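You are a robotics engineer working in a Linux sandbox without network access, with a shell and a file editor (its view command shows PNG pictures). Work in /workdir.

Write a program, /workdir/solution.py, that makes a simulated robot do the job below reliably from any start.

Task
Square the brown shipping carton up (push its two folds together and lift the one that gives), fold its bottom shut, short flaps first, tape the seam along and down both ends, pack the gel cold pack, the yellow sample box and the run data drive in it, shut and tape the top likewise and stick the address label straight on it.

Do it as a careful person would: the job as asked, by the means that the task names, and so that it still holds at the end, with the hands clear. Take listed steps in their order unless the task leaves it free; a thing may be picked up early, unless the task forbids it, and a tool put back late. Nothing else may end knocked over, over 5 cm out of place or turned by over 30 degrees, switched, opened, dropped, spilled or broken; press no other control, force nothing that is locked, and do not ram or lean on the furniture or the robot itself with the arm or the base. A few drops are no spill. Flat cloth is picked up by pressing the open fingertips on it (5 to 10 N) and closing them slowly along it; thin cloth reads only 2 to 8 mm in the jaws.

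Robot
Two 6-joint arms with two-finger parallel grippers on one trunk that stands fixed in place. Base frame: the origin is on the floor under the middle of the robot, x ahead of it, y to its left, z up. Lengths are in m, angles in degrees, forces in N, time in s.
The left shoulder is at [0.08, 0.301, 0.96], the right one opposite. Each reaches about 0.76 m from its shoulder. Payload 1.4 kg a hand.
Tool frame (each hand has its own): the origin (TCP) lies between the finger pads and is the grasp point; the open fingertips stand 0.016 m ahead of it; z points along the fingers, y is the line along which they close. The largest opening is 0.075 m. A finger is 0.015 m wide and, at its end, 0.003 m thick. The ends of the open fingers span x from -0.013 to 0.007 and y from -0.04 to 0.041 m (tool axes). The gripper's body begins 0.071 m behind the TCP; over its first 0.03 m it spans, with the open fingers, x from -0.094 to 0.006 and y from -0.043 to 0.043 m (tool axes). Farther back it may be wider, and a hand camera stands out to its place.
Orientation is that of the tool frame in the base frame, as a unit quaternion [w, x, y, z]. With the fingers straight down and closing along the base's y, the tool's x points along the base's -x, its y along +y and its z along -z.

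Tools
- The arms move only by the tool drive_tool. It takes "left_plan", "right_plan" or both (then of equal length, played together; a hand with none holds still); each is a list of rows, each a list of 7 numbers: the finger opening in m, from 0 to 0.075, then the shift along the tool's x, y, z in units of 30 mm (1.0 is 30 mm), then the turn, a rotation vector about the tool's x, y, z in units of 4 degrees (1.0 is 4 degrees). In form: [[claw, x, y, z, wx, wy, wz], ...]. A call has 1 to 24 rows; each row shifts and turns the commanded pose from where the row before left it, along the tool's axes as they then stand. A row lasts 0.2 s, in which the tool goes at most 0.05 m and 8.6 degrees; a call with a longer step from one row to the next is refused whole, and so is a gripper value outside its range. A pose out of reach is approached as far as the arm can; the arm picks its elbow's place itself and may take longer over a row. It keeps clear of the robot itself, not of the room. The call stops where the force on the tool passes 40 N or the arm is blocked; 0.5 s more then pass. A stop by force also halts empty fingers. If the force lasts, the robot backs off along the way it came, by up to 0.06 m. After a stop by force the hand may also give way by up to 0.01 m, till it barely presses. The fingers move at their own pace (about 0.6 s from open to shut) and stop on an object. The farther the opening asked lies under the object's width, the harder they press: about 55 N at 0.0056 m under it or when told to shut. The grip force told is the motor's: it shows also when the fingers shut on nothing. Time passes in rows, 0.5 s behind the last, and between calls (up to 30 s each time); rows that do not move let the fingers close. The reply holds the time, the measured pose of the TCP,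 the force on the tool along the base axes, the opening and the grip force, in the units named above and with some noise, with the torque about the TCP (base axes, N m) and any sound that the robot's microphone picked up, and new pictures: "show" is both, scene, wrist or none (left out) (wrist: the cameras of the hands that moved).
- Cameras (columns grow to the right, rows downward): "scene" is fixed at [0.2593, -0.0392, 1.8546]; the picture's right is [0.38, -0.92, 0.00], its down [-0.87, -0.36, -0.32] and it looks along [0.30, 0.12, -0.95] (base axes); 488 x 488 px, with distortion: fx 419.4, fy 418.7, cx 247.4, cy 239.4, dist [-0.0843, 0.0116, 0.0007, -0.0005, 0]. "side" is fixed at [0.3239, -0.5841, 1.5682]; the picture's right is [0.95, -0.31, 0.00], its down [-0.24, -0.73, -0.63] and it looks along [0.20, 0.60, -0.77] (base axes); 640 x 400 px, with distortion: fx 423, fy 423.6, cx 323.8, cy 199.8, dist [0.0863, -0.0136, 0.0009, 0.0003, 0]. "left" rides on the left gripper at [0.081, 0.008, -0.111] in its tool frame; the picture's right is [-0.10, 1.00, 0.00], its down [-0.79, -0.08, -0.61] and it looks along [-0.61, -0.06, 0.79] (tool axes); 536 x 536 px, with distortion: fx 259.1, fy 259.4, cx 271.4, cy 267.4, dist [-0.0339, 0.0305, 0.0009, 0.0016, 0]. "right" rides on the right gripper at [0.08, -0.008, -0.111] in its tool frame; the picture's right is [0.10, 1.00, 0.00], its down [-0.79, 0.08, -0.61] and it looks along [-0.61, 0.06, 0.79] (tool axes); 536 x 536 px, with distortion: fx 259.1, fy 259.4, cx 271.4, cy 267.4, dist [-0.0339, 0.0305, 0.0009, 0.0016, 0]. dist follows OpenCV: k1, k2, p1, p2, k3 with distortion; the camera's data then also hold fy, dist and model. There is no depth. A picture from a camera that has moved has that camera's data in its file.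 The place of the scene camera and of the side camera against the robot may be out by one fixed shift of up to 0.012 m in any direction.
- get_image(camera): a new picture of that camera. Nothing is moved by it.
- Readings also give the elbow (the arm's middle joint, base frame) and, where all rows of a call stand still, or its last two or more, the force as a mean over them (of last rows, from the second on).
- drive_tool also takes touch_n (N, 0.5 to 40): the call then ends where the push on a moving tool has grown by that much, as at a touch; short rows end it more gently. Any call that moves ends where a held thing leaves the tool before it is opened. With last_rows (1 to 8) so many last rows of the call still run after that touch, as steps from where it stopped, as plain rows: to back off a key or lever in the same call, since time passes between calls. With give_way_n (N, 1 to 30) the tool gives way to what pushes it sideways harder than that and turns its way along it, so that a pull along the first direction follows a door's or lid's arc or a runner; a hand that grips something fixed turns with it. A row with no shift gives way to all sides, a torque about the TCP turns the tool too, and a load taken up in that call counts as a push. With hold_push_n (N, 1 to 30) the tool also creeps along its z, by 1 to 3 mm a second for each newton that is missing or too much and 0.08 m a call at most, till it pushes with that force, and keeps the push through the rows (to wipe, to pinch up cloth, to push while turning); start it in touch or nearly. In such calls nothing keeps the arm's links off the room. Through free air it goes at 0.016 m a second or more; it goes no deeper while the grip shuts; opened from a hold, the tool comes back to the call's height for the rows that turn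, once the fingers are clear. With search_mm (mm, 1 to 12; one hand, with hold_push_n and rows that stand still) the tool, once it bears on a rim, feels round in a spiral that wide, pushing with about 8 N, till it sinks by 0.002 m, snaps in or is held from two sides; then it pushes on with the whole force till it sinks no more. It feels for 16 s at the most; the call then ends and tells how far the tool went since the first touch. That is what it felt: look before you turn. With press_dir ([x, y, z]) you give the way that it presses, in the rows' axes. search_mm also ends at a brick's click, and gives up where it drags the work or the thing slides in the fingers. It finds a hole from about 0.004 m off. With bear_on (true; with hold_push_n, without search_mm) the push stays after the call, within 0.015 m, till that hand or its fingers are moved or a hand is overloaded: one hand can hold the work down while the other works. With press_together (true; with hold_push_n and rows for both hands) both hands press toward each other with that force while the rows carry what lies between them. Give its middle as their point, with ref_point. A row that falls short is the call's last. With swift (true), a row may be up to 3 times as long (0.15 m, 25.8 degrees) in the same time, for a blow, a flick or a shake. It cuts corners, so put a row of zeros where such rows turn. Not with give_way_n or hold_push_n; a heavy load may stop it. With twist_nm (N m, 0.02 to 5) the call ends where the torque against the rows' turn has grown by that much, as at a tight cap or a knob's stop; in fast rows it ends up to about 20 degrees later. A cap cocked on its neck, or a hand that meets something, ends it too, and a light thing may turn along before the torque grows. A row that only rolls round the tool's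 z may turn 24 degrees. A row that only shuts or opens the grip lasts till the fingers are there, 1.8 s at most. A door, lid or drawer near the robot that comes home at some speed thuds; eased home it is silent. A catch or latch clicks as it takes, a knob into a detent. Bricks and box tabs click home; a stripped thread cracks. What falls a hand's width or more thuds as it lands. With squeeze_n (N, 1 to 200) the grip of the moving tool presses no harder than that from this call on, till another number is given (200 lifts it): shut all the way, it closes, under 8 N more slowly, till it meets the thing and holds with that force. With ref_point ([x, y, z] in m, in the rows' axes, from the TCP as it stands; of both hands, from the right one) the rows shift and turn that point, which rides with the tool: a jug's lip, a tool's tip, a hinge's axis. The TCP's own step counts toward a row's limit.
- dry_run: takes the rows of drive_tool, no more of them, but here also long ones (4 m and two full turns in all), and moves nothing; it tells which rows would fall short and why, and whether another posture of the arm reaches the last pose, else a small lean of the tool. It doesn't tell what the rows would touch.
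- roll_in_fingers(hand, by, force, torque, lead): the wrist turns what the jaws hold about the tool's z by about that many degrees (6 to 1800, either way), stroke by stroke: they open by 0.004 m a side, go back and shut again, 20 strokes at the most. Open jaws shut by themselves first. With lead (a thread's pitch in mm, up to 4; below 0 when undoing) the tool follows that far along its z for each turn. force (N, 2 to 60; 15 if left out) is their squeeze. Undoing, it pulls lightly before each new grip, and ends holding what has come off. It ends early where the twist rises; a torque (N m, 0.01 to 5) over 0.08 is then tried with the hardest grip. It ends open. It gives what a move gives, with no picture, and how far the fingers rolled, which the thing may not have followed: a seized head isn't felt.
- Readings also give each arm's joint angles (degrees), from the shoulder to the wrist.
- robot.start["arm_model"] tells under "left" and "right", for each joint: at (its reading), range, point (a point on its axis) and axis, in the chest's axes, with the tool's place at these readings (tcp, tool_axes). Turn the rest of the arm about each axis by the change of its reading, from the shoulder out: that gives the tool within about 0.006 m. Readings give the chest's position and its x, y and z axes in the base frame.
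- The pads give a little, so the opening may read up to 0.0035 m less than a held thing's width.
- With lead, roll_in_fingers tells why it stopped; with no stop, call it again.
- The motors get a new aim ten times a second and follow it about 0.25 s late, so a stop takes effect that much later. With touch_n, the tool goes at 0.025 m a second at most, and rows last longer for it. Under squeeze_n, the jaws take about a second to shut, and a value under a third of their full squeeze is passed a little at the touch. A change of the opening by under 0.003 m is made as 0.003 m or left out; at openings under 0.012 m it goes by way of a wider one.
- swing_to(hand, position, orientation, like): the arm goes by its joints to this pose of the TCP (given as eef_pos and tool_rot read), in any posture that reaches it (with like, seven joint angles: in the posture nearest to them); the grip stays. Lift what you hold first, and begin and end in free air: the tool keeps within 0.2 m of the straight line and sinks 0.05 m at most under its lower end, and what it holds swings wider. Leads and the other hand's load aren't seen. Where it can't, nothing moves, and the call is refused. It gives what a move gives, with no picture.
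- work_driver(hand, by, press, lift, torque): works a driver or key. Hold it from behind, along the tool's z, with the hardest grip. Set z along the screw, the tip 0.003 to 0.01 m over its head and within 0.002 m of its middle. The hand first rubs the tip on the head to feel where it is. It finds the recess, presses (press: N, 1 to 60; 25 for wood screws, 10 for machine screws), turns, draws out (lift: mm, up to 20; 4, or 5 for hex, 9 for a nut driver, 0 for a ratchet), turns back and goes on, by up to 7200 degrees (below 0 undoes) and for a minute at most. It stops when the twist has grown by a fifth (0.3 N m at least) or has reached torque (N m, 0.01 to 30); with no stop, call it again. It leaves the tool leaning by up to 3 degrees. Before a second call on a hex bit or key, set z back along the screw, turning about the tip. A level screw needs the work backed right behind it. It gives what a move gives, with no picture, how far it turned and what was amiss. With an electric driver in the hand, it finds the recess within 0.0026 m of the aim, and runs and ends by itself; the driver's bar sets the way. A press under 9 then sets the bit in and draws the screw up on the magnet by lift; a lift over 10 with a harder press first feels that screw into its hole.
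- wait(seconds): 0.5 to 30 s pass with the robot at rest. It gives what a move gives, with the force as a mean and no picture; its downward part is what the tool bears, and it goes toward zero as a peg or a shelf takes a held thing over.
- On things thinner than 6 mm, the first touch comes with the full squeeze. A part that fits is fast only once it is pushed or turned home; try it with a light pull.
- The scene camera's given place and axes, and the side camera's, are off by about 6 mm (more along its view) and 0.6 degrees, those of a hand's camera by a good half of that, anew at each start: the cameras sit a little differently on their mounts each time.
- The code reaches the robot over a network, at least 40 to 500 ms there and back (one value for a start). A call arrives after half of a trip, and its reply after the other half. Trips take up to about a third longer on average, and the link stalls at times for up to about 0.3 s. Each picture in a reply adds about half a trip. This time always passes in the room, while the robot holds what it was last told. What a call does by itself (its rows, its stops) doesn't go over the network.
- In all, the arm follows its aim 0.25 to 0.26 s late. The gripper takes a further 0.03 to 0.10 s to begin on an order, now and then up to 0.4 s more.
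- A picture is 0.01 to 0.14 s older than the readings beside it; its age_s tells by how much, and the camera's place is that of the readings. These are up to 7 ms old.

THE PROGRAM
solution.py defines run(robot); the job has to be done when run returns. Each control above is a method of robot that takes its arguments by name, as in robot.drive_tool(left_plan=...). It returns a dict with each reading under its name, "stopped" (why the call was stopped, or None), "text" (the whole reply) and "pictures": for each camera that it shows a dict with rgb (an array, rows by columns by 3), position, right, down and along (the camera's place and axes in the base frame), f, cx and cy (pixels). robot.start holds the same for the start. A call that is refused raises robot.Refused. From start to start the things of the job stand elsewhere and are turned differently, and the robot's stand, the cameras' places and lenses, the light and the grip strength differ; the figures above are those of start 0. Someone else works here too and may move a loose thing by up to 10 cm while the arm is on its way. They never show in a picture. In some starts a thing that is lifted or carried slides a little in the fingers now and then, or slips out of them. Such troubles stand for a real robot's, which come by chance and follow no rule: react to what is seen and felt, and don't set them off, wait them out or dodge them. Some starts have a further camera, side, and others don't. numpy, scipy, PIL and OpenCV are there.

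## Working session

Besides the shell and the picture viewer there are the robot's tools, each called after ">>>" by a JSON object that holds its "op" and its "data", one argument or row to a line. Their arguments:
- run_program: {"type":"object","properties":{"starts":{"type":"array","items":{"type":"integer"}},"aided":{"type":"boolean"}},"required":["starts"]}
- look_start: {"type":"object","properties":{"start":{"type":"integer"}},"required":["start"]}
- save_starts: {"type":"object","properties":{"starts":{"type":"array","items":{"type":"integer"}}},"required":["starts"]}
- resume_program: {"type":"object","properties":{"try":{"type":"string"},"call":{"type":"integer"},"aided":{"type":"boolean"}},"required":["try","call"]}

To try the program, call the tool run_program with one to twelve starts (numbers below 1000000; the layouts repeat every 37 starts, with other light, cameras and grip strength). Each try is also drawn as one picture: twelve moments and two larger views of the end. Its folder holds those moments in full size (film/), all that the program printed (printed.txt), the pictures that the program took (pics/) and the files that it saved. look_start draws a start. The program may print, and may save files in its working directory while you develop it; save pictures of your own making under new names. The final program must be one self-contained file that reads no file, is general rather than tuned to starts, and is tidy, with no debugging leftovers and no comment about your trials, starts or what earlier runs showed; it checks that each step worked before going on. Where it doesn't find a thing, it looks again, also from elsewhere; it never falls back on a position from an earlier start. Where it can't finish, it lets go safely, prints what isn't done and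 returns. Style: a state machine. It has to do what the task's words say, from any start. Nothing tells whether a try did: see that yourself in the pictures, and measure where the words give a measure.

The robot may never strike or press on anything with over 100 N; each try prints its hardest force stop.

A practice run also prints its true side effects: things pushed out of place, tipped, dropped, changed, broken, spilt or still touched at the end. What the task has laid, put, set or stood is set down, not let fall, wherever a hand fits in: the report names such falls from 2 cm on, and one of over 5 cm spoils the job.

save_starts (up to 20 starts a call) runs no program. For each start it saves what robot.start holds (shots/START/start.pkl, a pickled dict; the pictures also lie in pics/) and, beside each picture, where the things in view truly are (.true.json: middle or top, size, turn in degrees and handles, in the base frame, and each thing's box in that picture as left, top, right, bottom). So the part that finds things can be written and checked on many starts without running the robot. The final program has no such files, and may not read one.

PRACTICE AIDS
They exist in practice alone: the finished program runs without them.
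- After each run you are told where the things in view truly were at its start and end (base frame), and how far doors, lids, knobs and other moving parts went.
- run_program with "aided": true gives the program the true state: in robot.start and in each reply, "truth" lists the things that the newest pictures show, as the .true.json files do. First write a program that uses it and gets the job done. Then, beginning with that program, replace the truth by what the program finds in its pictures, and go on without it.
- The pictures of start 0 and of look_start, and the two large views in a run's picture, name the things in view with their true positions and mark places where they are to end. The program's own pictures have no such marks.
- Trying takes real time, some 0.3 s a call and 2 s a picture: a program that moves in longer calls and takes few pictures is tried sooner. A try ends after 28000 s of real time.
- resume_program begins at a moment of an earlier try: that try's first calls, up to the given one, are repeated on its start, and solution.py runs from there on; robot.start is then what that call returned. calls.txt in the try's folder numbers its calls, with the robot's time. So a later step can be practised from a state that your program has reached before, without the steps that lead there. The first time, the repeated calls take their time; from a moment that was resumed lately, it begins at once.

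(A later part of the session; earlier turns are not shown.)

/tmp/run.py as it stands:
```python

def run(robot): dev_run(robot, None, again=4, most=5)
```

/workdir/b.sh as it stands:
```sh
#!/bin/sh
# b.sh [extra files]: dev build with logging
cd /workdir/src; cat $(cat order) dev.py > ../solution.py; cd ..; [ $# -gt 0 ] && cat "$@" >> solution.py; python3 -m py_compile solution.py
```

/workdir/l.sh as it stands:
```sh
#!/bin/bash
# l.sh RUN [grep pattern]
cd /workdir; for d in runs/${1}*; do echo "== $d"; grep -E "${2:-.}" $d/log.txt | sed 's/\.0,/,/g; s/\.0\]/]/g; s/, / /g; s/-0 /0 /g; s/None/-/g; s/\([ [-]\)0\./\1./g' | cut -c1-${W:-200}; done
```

```bash
cd /workdir && W=190 ./l.sh 080 '!!|END|GiveUp|rips|tape seen|label seen|gun shift' | head -120
```

```text
== runs/080_start106
!! again the tape gun has been moved
gun shift [-4 -1 0] [-.1 -3.9 -.3] 1.0
rips {'right end': 0 'seam': 2 'left end': 3} | -4 -6 -5 -6 -6 | 2 2 3* 3* 3 | 1 1 3 2 3 1! 0 0 0 | -2 -2* -3* -3* -3 [-7 0] [60 0]
tape seen [.25 .25 .25 .25] [1 .95 1] [0]
!! again the tape gun has been moved
gun shift [-3 -1 0] [-.1 -2.1 -.4] 1.0
rips {'right end': 0 'seam': 6 'left end': 3} | -4 -5 -5 -5 -5 | 1 1* 2* 2* 2 | 1 0 1* 1 1 0! 0* 0* 0 | -4* -5 -4* -4* -4 [-7 0] [60 0]
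tape seen [.7 .65 .65 .7] [1 .85 1] [0]
!! again the tape gun has been moved
END take_gun #450 real 1602
== runs/080_start38
gun shift [-1 -1 -0] [-.1 3.7 -.2] .429
gun shift [-2 -1 -0] [-.1 2.5 -.2] 1.0
gun shift [1 0 -0] [0 .9 .1] .6
rips {'right end': 2 'seam': 9 'left end': 1} | 0 -3 -4* -5* -5 | -3* -4 -3* -4* -4 | -2 -3 -1** 0* 0* 1* 1* 2* 2 | -3 -5 -6* -5 -5 [-30 0] [60 0]
tape seen [1 1 1] [1 1] [1]
!! again a thing has slipped out of the fingers
!! find run data drive p153 [.45 .022 -49.34] err [-4 -348 77] .25 .01 False
!! find run data drive p153 [.391 .048 -62.745] err [-63 -322 63] .28 .3 False
!! find run data drive p156 [.591 .027 -29.34] err [137 -343 -83] .38 .02 False
!! find run data drive p156 [.284 -.075 -.552] err [-170 -445 -55] .44 .0 False
!! find run data drive p159 [.333 .268 50.144] err [-121 -102 -4] .52 .09 False
!! find run data drive p159 [.317 -.15 98.101] err [-137 -520 44] .6 .45 True
!! again the run data drive has been moved
!! find run data drive p169 [.355 -.175 104.749] err [-99 -545 51] .44 .07 False
!! find run data drive p169 [.276 -.189 95.103] err [-178 -559 41] .47 .0 False
!! find run data drive p172 [.227 -.237 60.275] err [-227 -607 6] .55 .12 False
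!! find run data drive p172 [.241 -.201 21.872] err [-213 -571 -32] .62 .13 False
!! find run data drive p175 [.352 -.324 110.731] err [-102 -694 57] .58 .19 False
!! find run data drive p175 [.353 -.325 111.355] err [-101 -695 57] .61 .37 True
!! END ne 2252 in pack
    raise GiveUp("the arms can't reach to " + what)
<run_path>.GiveUp: the arms can't reach to take the run data drive
END pack #455 real 1459
== runs/080_start40
gun shift [-1 -1 0] [-.1 -1.4 -.2] .667
gun shift [0 -1 0] [-.1 -1.4 -.3] 1.0
rips {'right end': 2 'seam': 9 'left end': 3} | 0 -1 -1* -4* -4 | -3* -3 -3* -4* -4 | -3 -3 -1* 0* 2** 3* 4* 5* 5 | -7* -9* -8 -8* -8 [-30 0] [60 0]
tape seen [1 1 0 .65] [1 1] [1]
gun shift [0 0 0] [0 -1.7 -.1] .667
gun shift [0 0 0] [0 -1.7 -.1] 1.0
rips {'right end': 3 'seam': 9 'left end': 3} | 0* -1 -2*! -2* -2 | -3* -3 -3* -3* -3 | -3 -3 -1** 0* 0* 2* 2* 3* 3 | -5* -7 -6* -6**! -6 [-18 0] [54 6]
tape seen [1 1 .05 .85 .9] [1 1] [1]
label seen [.006 -.01 -3.594] .711 .958
label seen [-.001 0 -.063] .648 .986
label seen [-.001 .001 -.28] .648 .976
END done #737 real 2402
== runs/080_start74
!! END )
    raise GiveUp("the arms can't reach to " + what)
<run_path>.GiveUp: the arms can't reach to take the tape gun
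END take_gun #274 real 840
== runs/080_start79
gun shift [-3 0 -0] [.1 5.1 .2] .571
gun shift [-2 1 -0] [.1 4.8 .3] 1.0
rips {'right end': 2 'seam': 9 'left end': 3} | 0 -3 -3* -3* -3 | -2* -4 -2* -2 -2 | -3* -3 -1* -1* 0* 0* 1* 2* 2 | -8* -9 -9* -9* -9 [-7 0] [60 0]
tape seen [1 1 0 1] [1 1] [.8]
!! find tape gun p114 [.623 -.266 -75.215] err [-9 -7 6] .81 .61 True
!! again the tape gun has been moved
!! find tape gun p124 [.621 -.266 -75.118] err [-11 -7 6] .79 .62 True
gun shift [-2 0 -0] [.1 2.7 .2] .571
gun shift [-4 0 0] [0 1.5 .2] 1.0
rips {'right end': 2 'seam': 10 'left end': 2} | 3 1 1* 1* 1 | -2* -2 -2* -1* -1 | -1* -1 0* 0* 0* 2* 2* 1* 1 | -9* -11 -11* -11 -11 [-7 0] [60 0]
tape seen [1 .95 0 1] [1 1] [.3]
!! find tape gun p144 [.622 -.265 -76.42] err [-10 -7 6] .81 .59 True
!! again the tape gun has been moved
!! find tape gun p154 [.622 -.264 -76.716] err [-10 -6 6] .8 .63 True
gun shift [-2 0 -0] [.1 4.5 .2] .571
gun shift [-3 1 -0] [.1 3.4 .2] 1.0
rips {'right end': 2 'seam': 9 'left end': 2} | 4 2 2* 2* 1 | -3* -3 -2* -2 -2 | -2* -2 -1* 0* 0* 1* 1* 1* 1 | -11 -15* -14* -14 -14 [-7 0] [60 0]
tape seen [.95 1 0 1] [1 .85 1] [.65]
END take_gun #521 real 1601
== runs/080_start82
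!! again the tape gun has been moved
!! again the tape gun has been moved
rips {'right end': 2 'seam': 9 'left end': 3} | -1 -3 -4* -3* -3 | -2* -3 -2* -3* -3 | -1 -2 -1** 0* 0** 0* 0* 0* 0 | -8 -8* -7* -8* -7 [-30 0] [54 6]
tape seen [1 1 .95] [1 1] [1]
!! again the yellow sample box wasn't gripped
!! find tape gun p222 [.511 -.388 -91.598] err [-10 -4 5] .65 .53 True
!! again the tape gun has been moved
!! find tape gun p232 [.511 -.389 -91.445] err [-10 -5 5] .63 .53 True
gun shift [3 0 -0] [0 .3 -.1] 1.0
rips {'right end': 3 'seam': 9 'left end': 3} | -3* -4 -4*! -4* -4 | -3* -4 -4* -4* -4 | -3 -3 -2* -2* -1* 0* 0** 0* 0 | -6* -7 -7* -7**! -7 [-30 0] [54 6]
tape seen [1 1 .55 1] [1 1] [1]
!! again the address label has been moved
!! END ion.py" line 2296 in step
END take_label #708 real 2179
== runs/080_start83
rips {'right end': 3 'seam': 9 'left end': 3} | 0* 0 -1* -1* -1 | -2* -3 -3* -2* -3 | -2 -3 -2** -1* 0** 1* 0* 0* 0 | -3* -4 -4* -4* -4 [-30 0] [60 0]
tape seen [1 1 1 .8] [1] [1]
!! find run data drive p154 [.453 .382 17.164] err [0 4 0] .84 .24 False
gun shift [-1 0 0] [0 -1.4 -.2] 1.0
rips {'right end': 3 'seam': 10 'left end': 2} | 0 0* 0*! 0* 0 | -4* -5 -4* -4* -4 | -4* -4 -3* -1* 0* 0* 0* 0* 0 | -4 -5* -5 -5**! -5 [-30 0] [54 12]
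tape seen [1 1 .7 1 .94] [1 1] [1]
label seen [.013 -.007 3.961] .612 .633
label seen [.001 .004 .586] .562 .617
label seen [.001 .003 .899] .733 1.0
!! again the tape gun has been moved
END done #827 real 2320
== runs/080_start85
gun shift [4 -1 -0] [-.1 .5 -.3] .286
gun shift [1 -1 0] [-.1 -1.9 -.4] 1.0
gun shift [7 0 -0] [0 -.4 -.1] 1.0
rips {'right end': 2 'seam': 9 'left end': 3} | 2 0 -1* -3* -3 | -4* -5 -5* -4* -4 | -4 -4 -3** -3* -3** -2* -2* -2** -2 | -7* -8 -8* -9* -9 [-30 0] [60 0]
tape seen [.95 1 0] [1] [1]
!! again the yellow sample box has been moved
!! again the run data drive has been moved
!! find run data drive p152 [.473 .248 -92.224] err [-56 -22 1] .57 .18 False
!! find run data drive p152 [.472 .247 -89.36] err [-57 -23 4] .55 .2 False
!! again the gel cold pack has been moved
!! END ile "solution.py" line 2296 in step
    raise GiveUp("the arms can't reach to " + what)
<run_path>.GiveUp: the arms can't reach to make room for a flap
END short_flaps #650 real 2006
== runs/080_start88
gun shift [0 0 0] [0 -2.1 .2] .571
gun shift [-1 0 1] [-.1 -6.7 -.1] 1.0
rips {'right end': 2 'seam': 8 'left end': 3} | -4 -5 -6* -7* -7 | 2* 2 2 2* 2 | 1 0 1* 1* 0* 1* 0* 0* 0 | -3 -3* -4* -3* -3 [-7 0] [54 0]
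tape seen [.94 1 1 1] [1] [1]
```

```bash
cd /workdir && wc -l src/*.py && cat d.sh && cat src/job.py
```

```text
   166 src/bench.py
    86 src/cam.py
   110 src/carton.py
    79 src/dev.py
    90 src/eyes.py
   184 src/job.py
   191 src/kin.py
   236 src/packer.py
   260 src/rig.py
   116 src/room.py
   115 src/see.py
   335 src/shaper.py
   224 src/taper.py
    92 src/things.py
   116 src/touch.py
    29 src/x1.py
  2429 total
#!/bin/bash
# d.sh [-r RUN@CALL] "python kwargs for dev_run"
cd /workdir; S=None
if [ "$1" = -r ]; then S=$(python3 -c "
import glob,zlib,base64;r,n='$2'.split('@');print(repr(base64.b64encode(zlib.compress(open(sorted(glob.glob('runs/%s*/s%04d_*.pk'%(r,int(n))),key=__import__('os').path.getmtime)[-1],'rb').read())).decode()))"); shift 2; fi
printf '\ndef run(robot): dev_run(robot, %s, %s)\n' "$S" "$1" > /tmp/run.py; ./b.sh $2 /tmp/run.py


class Job:
    """The state machine: each state does one step, checks it, and names the next state."""

    def __init__(self, robot):
        self.bench = bench = Bench(robot)
        self.arms, self.mover, self.folder, self.gun = bench.arms, Mover(bench), Folder(bench), Gun(bench)
        self.squarer, self.taper, self.packer, self.labeller = Squarer(bench), Taper(bench, self.gun), Packer(bench), Labeller(bench)
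        self.visits, self.broken_off, self.uncreased = Counter(), None, SIDES
        self.to_do = ["square the carton up", "shut and tape its bottom", *("pack the " + name for name in SIZES),
                      "shut and tape its top", "stick the label on", "put the tape gun back"]

    def tick_off(self, part):
        if part in self.to_do:
            self.to_do.remove(part)
            self.visits.clear()

    def survey(self):
        self.bench.survey()
        return "square"

    def square(self):
        angle = self.bench.carton.angles[0]
        if angle < 30:
            self.squarer.make_room()
            self.squarer.open(min(1.3, 0.9 + 0.1 * self.visits["square"]))
        elif angle < 84:
            self.squarer.bend()
        else:
            self.tick_off("square the carton up")
            return "stand_up"
        return "square"

    def stand_up(self):
        lying = self.bench.carton
        goal, _ = self.mover.station(lambda x: min(self.folder.plan(Inverted(x, (0,) * 4), SHORT)[0], self.mover.plan_tip(x)[0]),
                                     range(-10, 41, 5))
        self.mover.tip(goal)
        return "short_flaps" if self.bench.see_carton(Inverted(goal, (0,) * 4), lying).HEIGHT else "square"

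    def short_flaps(self):
        box = self.bench.carton
        self.mover.bring(lambda x: self.folder.plan(box._replace(spot=x), SHORT)[0], range(-10, 41, 5))
        next_up = SIDES if box.LEGS else self.uncreased[-1:]
        if not box.LEGS and self.visits["short_flaps"] > 1:
            self.packer.shift(*next_up)
        reached = self.folder.fold(SHORT, vec(*(158 if side in next_up else 118 for side in SIDES)))
        self.bench.see_carton()
        self.uncreased = [side for side, angle in zip(SIDES, reached) if side in self.uncreased and angle < 149 - 3 * self.visits["short_flaps"]]
        return "short_flaps" if self.uncreased else "long_flaps"

    def long_flaps(self):
        box = self.bench.carton
        self.mover.bring(lambda x: min(self.taper.plan(box._replace(spot=x))[0], self.folder.plan(box._replace(spot=x), LONG)[0]),
                         range(42, 82, 3), self.taper.limits)
        if min(self.bench.carton.angles[::2]) > 36:
            return "turn_gun"
        self.folder.fold(LONG, vec(90, 90))
        self.uncreased = SIDES
        return "long_flaps" if max(self.bench.see_carton().angles[::2]) > 15 else "short_flaps"

    def turn_gun(self):
        if self.gun.park is None:
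            self.gun.find_park()
        if self.gun.ratings(self.bench.places["tape gun"][None], REVERSED).max() < 0:
            self.gun.lay(self.gun.park)
        return "take_gun"

    def take_gun(self):
        self.gun.take(REVERSED)
        return "tape"

    def tape(self):
        if not self.gun.in_hand():
            return "turn_gun"
        self.gun.measure()
        if self.taper.plan(self.bench.carton)[0] < -0.05 * self.visits["tape"]:
            self.gun.lay(self.gun.park)
            return "long_flaps"
        self.taper.tape()
        return "park_gun"

    def park_gun(self):
        self.gun.lay(self.gun.park)
        box = self.bench.see_carton()
        if min(box.angles[::2]) < 70 or not self.taper.holds():
            return "long_flaps"
        self.tick_off("shut and tape its " + ("bottom" if box.LEGS else "top"))
        return "turn_over" if box.LEGS else "take_label"

    def handy(self, x):
        """How well the open carton stands at a spot for being packed and for its first folds."""
        box = Upright(x, (0,) * 4)
        return min(self.packer.rating(box), self.folder.plan(box, SHORT)[0])

    def turn_over(self):
        box, grips = self.bench.carton, both(lambda side: on_wall(SHORT[side], -0.033, -SIGN[side] * 0.007))
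        land = Upright.HEIGHT - Inverted.HEIGHT + 2 * 0.033
        self.mover.bring(lambda x: self.mover.plan(grips, x, 0.08, land, box._replace(spot=x))[0], range(10, 46, 5))
        goal, _ = self.mover.station(lambda x: min(self.handy(x), self.mover.plan(grips, x, 0.08, land)[0]), range(-10, 41, 5))
        self.mover.convey(grips, goal, 6.5, 0.08, land)
        self.bench.note_carton(Upright(goal, (0,) * 4))
        unturned = box._replace(spot=self.bench.see_carton().spot)
        if not shows_tape(self.bench.views, unturned):
            return "pack"
        self.bench.note_carton(unturned)
        return "turn_over"

    def pack(self):
        packer = self.packer
        if "left" not in self.bench.held:
            self.mover.bring(self.handy, range(-10, 41, 5))
            self.bench.stand_aside("right")
            if not packer.fetch():
                return "pack"
        packer.place()
        self.tick_off("pack the " + packer.packed[-1])
        return "pack" if len(packer.packed) < len(SIZES) else "short_flaps"

    def take_label(self):
        box, pinch = self.bench.carton, self.labeller.plan_draw()[1]
        self.mover.bring(lambda x: self.labeller.plan(box._replace(spot=x), pinch)[0], range(10, 82, 5))
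        self.labeller.draw()
        return "lay_label"

    def lay_label(self):
        if self.labeller.lay(1.2 ** (self.visits["lay_label"] - 1)):
            return "stick_label"
        return "lay_label" if "right" in self.bench.held else "take_label"

    def stick_label(self):
        self.labeller.stick()
        if self.labeller.on_carton() is None:
            self.labeller.hold(self.labeller.pinch)
            return "lay_label"
        self.tick_off("stick the label on")
        return "tidy"

    def tidy(self):
        self.bench.stand_aside("left")
        if not self.gun.put_back():
            return "tidy"
        self.tick_off("put the tape gun back")
        self.bench.stand_aside("right")
        return "done"

    def recover(self):
        self.bench.withdraw()
        if self.bench.carton is not None:
            self.bench.see_carton()
        return self.broken_off

    def step(self, state):
        self.visits[state] += 1
        if self.visits[state] > 8:
            raise GiveUp("the step %s didn't succeed" % state)
        try:
            return getattr(self, state)()
        except Again as reason:
            log('!! again', str(reason)); DEV['again'] -= 1 #D
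            if DEV['again'] < 0: raise #D
            if state != "recover":
                self.broken_off = state
            return "recover"

    def give_up(self):
        """Set down whatever is held and leave with open hands, as far as each of these can still be done."""
        for act in (self.bench.withdraw, self.packer.put_back, self.tidy, *(lambda side=side: self.bench.let_go(side, 0.075) for side in SIDES)):
            try:
                act()
            except (GiveUp, Again, self.arms.robot.Refused) as reason:
                print("While letting go:", reason)


def run(robot):
    job, state = Job(robot), "survey"
    try:
        while state != "done":
            state = job.step(state)
        print("The carton is packed, taped and labelled.")
    except (GiveUp, robot.Refused) as reason:
        job.give_up()
        print("Stopped because %s. Not done: %s." % (reason, ", ".join(job.to_do) or "nothing"))
```

```bash
cd /workdir && cat src/room.py src/rig.py src/touch.py
```

```text
def hand_balls(opening):
    """Balls (x, y, z, radius in the tool frame) that fill the gripper; the first four are the fingers' ends."""
    y = opening / 2
    pairs = [(-0.003, y + 0.002, 0.008, 0.008), (-0.010, y + 0.002, -0.015, 0.014), (-0.008, y, -0.048, 0.016),
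             (-0.05, y, -0.054, 0.021), (-0.018, 0.019, -0.090, 0.027), (-0.070, 0.019, -0.090, 0.027)]
    balls = [(x, s * side, z, r) for x, side, z, r in pairs for s in (1, -1)]
    return np.array(balls + [(-0.044, 0, -0.125, 0.036), (0.081, 0, -0.111, 0.021), (0.03, 0, -0.122, 0.014)])


def apart(some, others):
    """Least gap between two sets of balls, for each row of their centres."""
    a, a_radii, b, b_radii = map(np.float32, (*some, *others))
    squares = (a * a).sum(2)[:, :, None] + (b * b).sum(2)[:, None] - 2 * a @ b.transpose(0, 2, 1)
    return (np.sqrt(np.abs(squares)) - (a_radii[:, None] + b_radii)).min((1, 2))


def shy(balls):
    """The robot keeps its arms some way from each other, but for the fingers' ends."""
    centres, radii = balls
    return centres, radii + np.r_[[0] * 4, [0.009] * 11, [0] * (len(radii) - 26), [0.015] * 11]


class Room:
    """What stands around the arms, as named blocks, and how far the arms keep from it."""

    def __init__(self):
        self.blocks = {}
        self.put("stand", pose((0.03, 0, 0.82)), (0.28, 0.88, 0.085))
        self.put("pole", pose((-0.07, 0, 1.4)), (0.07, 0.07, 1.0))
        self.load = {side: np.zeros((0, 4)) for side in SIDES}

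    def put(self, name, T, size):
        self.blocks[name] = (np.float32(inv(T)[:3]), np.float32(size)[:, None] / 2)

    def drop(self, *prefixes):
        self.blocks = {name: b for name, b in self.blocks.items() if not name.startswith(prefixes)}

    def swap(self, prefix, blocks):
        self.drop(prefix)
        for i, (T, size) in enumerate(blocks):
            self.put("%s %d" % (prefix, i), T, size)

    def empty_handed(self):
        """A copy to plan in, with nothing held."""
        room = Room()
        room.blocks = dict(self.blocks)
        return room

    def balls(self, side, Q, opening):
        shoulder, elbow, pitch, wrist, T, motor = arm_points(side, Q)
        hand = np.vstack([hand_balls(opening), self.load[side]])
        links = [motor, wrist, pitch] + [elbow + (pitch - elbow) * t for t in (0, 0.25, 0.5, 0.75)]
        links += [shoulder + (elbow - shoulder) * t for t in (0.72, 0.48, 0.24, 0)]
        centres = hand[:, :3] @ T[:, :3, :3].transpose(0, 2, 1) + T[:, None, :3, 3]
        radii = np.r_[hand[:, 3], 0.034, 0.043, 0.043, 0.05, 0.042, 0.036, 0.036, 0.04, 0.04, 0.04, 0.052]
        return np.concatenate([centres, np.stack(links, 1)], 1), radii

    def posed(self, side, T, opening=0.0):
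        return self.balls(side, ik(side, T)[0], opening)

    def distance(self, points, skip=()):
        """Signed distance of points from the nearest block."""
        columns = np.ascontiguousarray(points.reshape(-1, 3).T, np.float32)
        least = np.ones(columns.shape[1], np.float32)
        for name, (back, half) in self.blocks.items():
            if not name.startswith(skip):
                d = np.abs(back[:, :3] @ columns + back[:, 3:]) - half
                least = np.minimum(least, np.sqrt((np.maximum(d, 0) ** 2).sum(0)) + np.minimum(d.max(0), 0))
        return least.reshape(points.shape[:-1])

    def clearance(self, side, Q, opening, other=None, skip=(), touch=()):
        """Least gap for each row of joint angles; only the fingers' ends may meet the blocks in touch."""
        centres, radii = self.balls(side, Q, opening)
        gap = self.distance(centres, skip) - radii
        if touch:
            gap[:, :4] = self.distance(centres[:, :4], skip + touch) - radii[:4]
        gap = np.minimum(gap[:, :-1].min(1), apart((centres[:, :-11], radii[:-11]), (centres[:, -3:], radii[-3:] + 0.02)))
        return gap if other is None else np.minimum(gap, apart(shy((centres, radii)), shy(other)))

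    def route(self, side, start, goal, opening, other):
        """Joint angles to pass through from start to goal, clear of the room and of the other arm."""
        ends = np.maximum(self.clearance(side, np.array([start, goal]), opening, other), -0.02) - 0.004

        def cost(nodes):
            Q = np.vstack([np.linspace(a, b, int(np.abs(b - a).max() / 2.5) + 2) for a, b in zip(nodes, nodes[1:])])
            gone = np.r_[0, np.cumsum(np.linalg.norm(np.diff(arm_points(side, Q)[4][:, :3, 3], axis=0), axis=1))]
            outreach = arm_points(side, Q * vec(0, 1, 1, 1, 1, 1), AS_READ)[3][:, 0] - 0.06
            wanted = np.minimum(0.035, np.minimum(ends[0] + 0.2 * gone, ends[1] + 0.2 * (gone[-1] - gone)))
            short = max(0.0, (wanted - self.clearance(side, Q, opening, other)).max(),
                        min(0.06, outreach[0]) - outreach.min() - 0.005)
            turn = sum(np.abs(b - a).max() for a, b in zip(nodes, nodes[1:]))
            return gone[-1] + turn / 300 + (1 + 100 * short if short else 0), short

        def raised(q, by):
            return np.clip(q - by * vec(0, 1, 0.35, -0.6, 0, 0), Q_LOW + 3, Q_HIGH - 3)

        best = [start, goal]
        least, short = cost(best)
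        if not short:
            return best
        random = np.random.default_rng(0)
        for n in range(260):
            if n < 16:
                middle = [raised(start, (0, 12, 25, 45)[n % 4]), raised(goal, (0, 12, 25, 45)[n // 4])]
            else:
                around = best[1:-1] if n % 2 and len(best) > 2 else [raised(start, 25), raised(goal, 25)]
                spread = random.choice([6, 15, 30])
                middle = [np.clip(q + random.normal(0, spread, 6), Q_LOW + 3, Q_HIGH - 3) for q in around]
            value, lack = cost([start, *middle, goal])
            if value < least:
                best, least, short = [start, *middle, goal], value, lack
            if not short and n >= 15:
                break
        return best if short < 0.015 else None


class GiveUp(Exception):
    """The job can't be carried on."""


    """A step has to be begun anew."""


def read_pose(reply, side):
    w, x, y, z = reply[side + "_tool_rot"]
    return pose(reply[side + "_eef_pos"], Rotation.from_quat([x, y, z, w]).as_matrix())


def other_side(side):
    return SIDES[side == "left"]


def both(make):
    return {side: make(side) for side in SIDES}


def aside(side):
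    return pose((0.2, 0.52 * SIGN[side], 1.02), aim(60 * SIGN[side], 10))


def paces(A, B, step, turn):
    """In how many steps of at most this length and turn one pose is reached from the other."""
    D = inv(A) @ B
    return max(1, math.ceil(max(np.linalg.norm(D[:3, 3]) / step, angle_of(D[:3, :3]) / turn) - 1e-6))


class Arms:
    """Moves both arms through poses in the base frame, allowing for their softness and friction."""

    def __init__(self, robot, room):
        self.robot, self.room, self.reply = robot, room, robot.start
        self.told, self.sent = both(self.joints), both(lambda side: read_pose(self.reply, side))
        self.claw = both(lambda side: 0.075)
        self.tip = both(lambda side: TIP)
        self.weight = both(lambda side: (0.0, TIP))
        self.lead = both(lambda side: np.zeros(6))
        self.trim = both(lambda side: np.zeros(6))
        self.unsure = set()
        self.heard = []

    def at(self, side):
        return fk(side, self.joints(side))

    def aimed(self, side):
        return fk(side, self.told[side])

    def force(self, side):
        return np.array(self.reply[side + "_wrist_force"], float)

    def width(self, side):
        return self.reply[side + "_grip_width"]

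    def joints(self, side):
        return np.delete(self.reply[side + "_joint angles"], 2)

    def balls(self, side):
        return self.room.balls(side, self.joints(side), self.width(side))

    def point(self, side, T=None):
        """Where the working point of a hand is: the fingers' ends or the tip of what it holds."""
        return apply(self.at(side) if T is None else T, self.tip[side])

    def carry(self, side, balls=(), weight=0.0, middle=TIP, tip=TIP):
        """Note what a hand holds, in its tool frame."""
        self.room.load[side] = np.reshape(balls, (-1, 4))
        self.weight[side], self.tip[side] = (weight, middle), tip

    def emptied(self, side):
        return self.weight[side][0] > 0 and self.width(side) < 0.012

    def call(self, name, **arguments):
        reply = getattr(self.robot, name)(**arguments)
        self.heard += [line for line in reply["text"].split("\n") if "heard" in line]
        if name != "get_image":
            self.reply = reply
        return reply

    def past_friction(self, side, q):
        """A command, led on by the dead band of each joint in the way that the joint turns."""
        band = STICTION * (1 + 0.12 * self.weight[side][0])
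        self.lead[side] = np.clip(self.lead[side] + 2 * (q - self.told[side]), -band, band)
        self.told[side] = q
        return fk(side, np.clip(q + self.lead[side], Q_LOW + vec(0, 0, 24, 0, 0, 0), Q_HIGH), AS_READ)

    def row(self, side, T):
        step, self.sent[side] = inv(self.sent[side]) @ T, T
        return [float(v) for v in (self.claw[side], *(step[:3, 3] / 0.03), *(np.degrees(rotvec(step[:3, :3])) / 4))]

    def play(self, paths, **options):
        """One row for each set of joint angles. False if the arms were stopped or fell short."""
        rows = {side: [] for side in paths}
        for i in range(max(len(path) for path in paths.values())):
            legs = {side: (self.sent[side], self.past_friction(side, path[min(i, len(path) - 1)]))
                    for side, path in paths.items()}
            count = max(paces(a, b, 0.0495, 8.5) for a, b in legs.values())
            for side, (a, b) in legs.items():
                rows[side] += [self.row(side, blend(a, b, (k + 1) / count)) for k in range(count)]
        for first in range(0, max(map(len, rows.values())), 24):
            reply = self.call("drive_tool", **{side + "_plan": rows[side][first:first + 24] for side in rows}, **options)
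            short = reply["stopped"] or "out of reach" in reply["text"]
            if short:
                for side in paths:
                    self.told[side], self.sent[side] = self.joints(side), read_pose(reply, side)
                self.unsure.update(SIDES)
            if any(map(self.emptied, SIDES)):
                raise Again("a thing has slipped out of the fingers")
            if short:
                return False
        return True

    def braced(self, side, q, force=(0, 0, 0)):
        """What to tell the soft joints so that they stand at q with their load, the working point pushing with a force."""
        (weight, middle), T = self.weight[side], fk(side, q)
        loads = [(np.asarray(force, float), self.point(side, T)), (weight * UP, apply(T, middle))]
        wrench = sum(np.r_[f, np.cross(p - T[:3, 3], f)] for f, p in loads)
        return q + self.trim[side] + np.degrees(jacobian(side, q).T @ wrench / STIFFNESS)

    def command(self, side, T, force=(0, 0, 0)):
        return fk(side, self.braced(side, ik(side, T)[0], force))

    def move(self, targets, step=0.02, turn=6.0, **options):
        """Straight through a pose or a list of poses for each hand, keeping pace; a pose may come with a force."""
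        stages = {side: [self.command(side, *(t if isinstance(t, tuple) else (t,))) for t in (T if isinstance(T, list) else [T])]
                  for side, T in targets.items()}
        paths = {side: [self.aimed(side)] for side in stages}
        for i in range(max(len(poses) for poses in stages.values())):
            legs = {side: (paths[side][-1], poses[min(i, len(poses) - 1)]) for side, poses in stages.items()}
            count = max(paces(a, b, step, turn) for a, b in legs.values())
            for side, (a, b) in legs.items():
                paths[side] += [blend(a, b, (k + 1) / count) for k in range(count)]
        arrived = self.play({side: ik_rows(side, np.array(path[1:]))[0] for side, path in paths.items()}, **options)
        if not arrived and any(words in self.reply["text"] for words in ("passed its limit", "was blocked")):
            raise Again("a hand met something hard")
        return arrived

    def left_over(self, targets):
        return {side: self.point(side, T) - self.point(side) for side, T in targets.items()}

    def settle(self, targets, within=0.003, tries=2):
        """In free air, bring the hands to these poses as the readings have them."""
        self.move(targets)
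        for _ in range(tries):
            astray = {side: targets[side] for side, v in self.left_over(targets).items() if np.linalg.norm(v) > within}
            if not astray:
                break
            for side, T in astray.items():
                self.trim[side] += 0.8 * np.clip(ik(side, T)[0] - self.joints(side), -3, 3)
            self.move(astray)

    def spring(self, side):
        """The force with which the working point bears on things, judged by how far the joints lag."""
        q = self.joints(side)
        free = self.braced(side, q)
        give = np.array([self.braced(side, q, f) - free for f in np.eye(3)]) / STICTION
        return np.linalg.solve(give @ give.T + 0.005 * np.eye(3), give @ ((self.told[side] - free) / STICTION))

    def softness(self, side, way):
        """How far the working point yields along a way for each newton."""
        q = self.joints(side)
        return np.radians(self.braced(side, q, way) - self.braced(side, q)) ** 2 @ STIFFNESS

    def push(self, targets, ways, least, most, step=0.012):
        """Toward a pose for each hand, its push along a way kept between two forces. Gives the way left to go."""
        stages = {}
        for side, T in targets.items():
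            way = unit(ways[side])
            push, soft = np.clip(self.spring(side) @ way, least, most), self.softness(side, way)
            ahead = self.left_over(targets)[side] @ way
            stages[side] = moved(T, way * (np.clip(ahead, (least - push) * soft, (most - push) * soft) - ahead)), push * way
        self.move(stages, step)
        return {side: v @ unit(ways[side]) for side, v in self.left_over(targets).items()}

    def follow(self, targets, most):
        """To a pose for each hand, keeping up the force that it meets, to a limit. Gives the longest way left."""
        forces = {side: self.spring(side) for side in targets}
        self.move({side: (targets[side], f * min(1, most / (np.linalg.norm(f) + 1e-9))) for side, f in forces.items()}, 0.012)
        return max(np.linalg.norm(v) for v in self.left_over(targets).values())

    def relax(self, *sides):
        self.move({side: self.at(side) for side in sides}, 0.012)

    def hold(self, seconds):
        self.call("wait", seconds=max(0.5, seconds))

    def grip(self, side, opening, **options):
        self.claw[side] = opening
        return self.play({side: [self.told[side]]}, **options)

    def anchor(self, side):
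        """After a stop the commanded pose is known only roughly: set it afresh, in free air."""
        q = np.clip(ik(side, self.sent[side], AS_READ)[0], Q_LOW + 1, Q_HIGH - 1)
        T = fk(side, q, AS_READ)
        x, y, z, w = Rotation.from_matrix(T[:3, :3]).as_quat()
        try:
            self.call("swing_to", hand=side, position=T[:3, 3].tolist(), orientation=[w, x, y, z],
                      like=np.insert(q, 2, 0).tolist())
        except self.robot.Refused:
            return
        self.sent[side] = T
        self.unsure.discard(side)

    def route(self, side, goal, speed):
        start = np.clip(self.joints(side), Q_LOW, Q_HIGH)
        opening = max(self.claw[side], self.width(side))
        nodes = self.room.route(side, start, ik(side, goal)[0], opening, self.balls(other_side(side)))
        if nodes is None:
            return None
        Q = np.vstack([np.linspace(a, b, int(np.abs(b - a).max() / 0.5) + 2) for a, b in zip(nodes, nodes[1:])])
        T = arm_points(side, Q)[4]
        turns = np.degrees(np.linalg.norm(rotvec(T[1:, :3, :3] @ T[:-1, :3, :3].transpose(0, 2, 1)), axis=1))
        effort = np.maximum.reduce([np.linalg.norm(np.diff(T[:, :3, 3], axis=0), axis=1) / 0.042, turns / 7.2,
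                                    np.abs(np.diff(Q, axis=0)).max(1) / 10])
        gone = np.r_[0, np.cumsum(effort * (1 + 0.1 * self.weight[side][0]) / speed + 1e-9)]
        strides = np.minimum(1, 0.3 * np.arange(math.ceil(gone[-1] + 1.2), 0, -1))
        marks = gone[-1] * np.cumsum(strides) / strides.sum()
        return np.column_stack([np.interp(marks, gone, Q[:, j]) for j in range(6)])

    def go(self, targets, speed=1.0):
        """Through free air to a pose for each hand, round whatever is in the way; an arm makes way for the other."""
        stuck = self.travel(targets, speed)
        if stuck:
            log('!! making way for', stuck) #D
            other = other_side(stuck)
            if any(self.travel(some, speed) for some in ({other: aside(other)}, {stuck: targets[stuck]}, targets)):
                raise Again("there is no free way for the %s arm" % stuck)

    def travel(self, targets, speed):
        """Gives an arm for which there is no way, if any."""
        targets, stops = dict(targets), 0
        while targets:
            routes = {side: self.route(side, T, speed) for side, T in targets.items()}
            routes = {side: Q for side, Q in routes.items() if Q is not None}
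            if not routes:
                return min(targets)
            if len(routes) == 2:
                count = max(len(Q) for Q in routes.values())
                left, right = (routes[side][np.minimum(np.arange(count), len(routes[side]) - 1)] for side in SIDES)
                moving = self.room.balls("right", right, self.claw["right"])
                if self.room.clearance("left", left, self.claw["left"], moving, skip=("",)).min() < 0.02 or stops:
                    del routes[SIDES[stops - 1]]
            for side in routes:
                self.trim[side] = np.zeros(6)
            arrived = self.play({side: [self.braced(side, q) for q in Q] for side, Q in routes.items()})
            if not arrived and any(paces(self.at(side), targets[side], 0.02, 6) > 1 for side in routes):
                stops, speed = stops + 1, speed * 0.6
                if stops == 3:
                    raise Again("an arm was stopped on its way")
                continue
            for side in routes:
                del targets[side]
                if side in self.unsure:
                    self.anchor(side)
        return None


TIP_CORNERS = np.array([(x, y, 0.016) for x in (-0.009, 0.006) for y in (-0.003, 0.003)])
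ATTITUDES = np.array([aim(yaw, pitch) @ rz(roll) for pitch in range(0, 101, 10)
                      for yaw in np.arange(-180, 180, 12 / max(sin(pitch), 1 / 30)) for roll in range(0, 360, 20)])


def poses(points, R):
    T = np.tile(np.eye(4), (len(R), 1, 1))
    T[:, :3, :3], T[:, :3, 3] = R, points
    return T


def touching(R, point, normal):
    """Tool poses, one for each orientation, that have the foremost corner of the shut fingers on a surface."""
    corners = TIP_CORNERS @ R.transpose(0, 2, 1)
    depth = -corners @ normal
    weight = np.exp((depth - depth.max(1, keepdims=True)) / 0.001)
    return poses(point - (corners * weight[..., None]).sum(1) / weight.sum(1, keepdims=True), R)


class Touch:
    """A place for the fingertips on a surface, with the carton's blocks then and how the hand has turned by then."""

    def __init__(self, point, normal, blocks=None, turn=np.eye(3)):
        self.point, self.normal, self.blocks, self.turn = point, unit(normal), blocks, turn

    def off(self, gap):
        return Touch(self.point + gap * self.normal, self.normal, self.blocks, self.turn)

    def poses(self, R):
        return touching(self.turn @ R, self.point, self.normal)

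    def pose(self, R):
        return self.poses(R[None])[0]

    def pressed(self, R, push, lift=0.0):
        return self.pose(R), lift * UP - push * self.normal


def rate(room, side, stacks, opening, blocks=None, others=None, touch=("carton",), skip=()):
    """For each candidate, how well the arm takes all of its poses: 1 with ample reach and room, below 0 not at all."""
    kept = room.blocks
    solved = [ik_rows(side, T) for T in stacks]
    value = np.min([margin for _, margin in solved], 0) / 15
    for i, (Q, _) in enumerate(solved):
        alive = value > min(0.0, value.max() - 0.3)
        if blocks and blocks[i]:
            room.swap("carton", blocks[i])
        gap = room.clearance(side, Q[alive], opening, others[i] if others else None, skip, touch)
        value[alive] = np.minimum(value[alive], gap / 0.02)
        value[~alive] -= 1
    room.blocks = kept
    return np.minimum(value, 1)


def anyhow(x, y, z):
    return z > -0.1


def to_the_last(x, y, z):
    """At the last touch the slanting backs of the fingers are still clear of the surface."""
    return (z > -0.1) & (z[-1] > np.maximum(-x[-1], 0) + 0.22)


def end_on(x, y, z):
    """The soft ends of the fingers bear: they take card along, but creep under a lasting load."""
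    return (z > 0.7) & (np.abs(y) < 0.2)


def cornered(x, y, z):
    """A hard corner of a finger bears: it has less friction, but doesn't creep."""
    return (np.abs(y) > 0.9 * z) & (np.abs(y) < 1.38 * z) & (np.abs(x) > 0.2)


def candidates(room, side, touches, now, manner, others=None):
    """The orientations in which the shut fingers best follow these touches, best first, with ratings and likings."""
    facing = np.array([-t.normal @ t.turn @ ATTITUDES for t in touches])
    usable = manner(*facing.transpose(2, 0, 1)).all(0)
    R, square = ATTITUDES[usable], facing[:, usable, 2].min(0)
    value = rate(room, side, [t.poses(R) for t in touches], 0.0, [t.blocks for t in touches], others, ("carton", "table"))
    liking = 0.6 * np.minimum(square, 0.7) + 0.05 * np.einsum("nij,ij->n", R, now)
    order = np.argsort(-value - liking)
    kept = np.r_[order[:16], order[16:80:4], order[80:272:12]]
    return R[kept], value[kept], liking[kept]


def attitudes(arms, touches, manner=anyhow):
    """An orientation for each hand, with the two arms clear of each other, and their rating."""
    R, value, liking = zip(*(candidates(arms.room, side, touches[side], arms.at(side)[:3, :3], manner) for side in SIDES))
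    value = np.minimum.outer(*value)
    for pair in zip(*(touches[side] for side in SIDES)):
        (a, a_radii), (b, b_radii) = (shy(arms.room.balls(side, ik_rows(side, touch.poses(some))[0], 0.0))
                                      for side, touch, some in zip(SIDES, pair, R))
        gaps = apart((np.repeat(a, len(b), 0), a_radii), (np.tile(b, (len(a), 1, 1)), b_radii))
        value = np.minimum(value, gaps.reshape(value.shape) / 0.02)
    i, j = np.unravel_index(np.argmax(1.5 * value + np.add.outer(*liking)), value.shape)
    return {"left": R[0][i], "right": R[1][j]}, value[i, j]


def best_spot(spots, limits, costs, rating, patience=45):
    """The spot whose rating less its cost is highest, and that rating. Ratings take time; each is capped by its limit."""
    bounds, rated = np.minimum(limits, 0.8), {}
    for _ in range(patience):
        i = np.argmax(bounds - costs)
        if i in rated:
            break
        value = rating(spots[i])
        rated[i] = min(value, limits[i])
        bounds = np.minimum(bounds, max(value, -1) + np.linalg.norm((spots - spots[i]) / (0.04, 0.03, 10), axis=1))
    i = max(rated, key=lambda i: min(rated[i], 0.8) - costs[i])
    return spots[i], rated[i]


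def grid(*ranges):
    return np.stack(np.meshgrid(*ranges), -1).reshape(-1, len(ranges)).astype(float)
```

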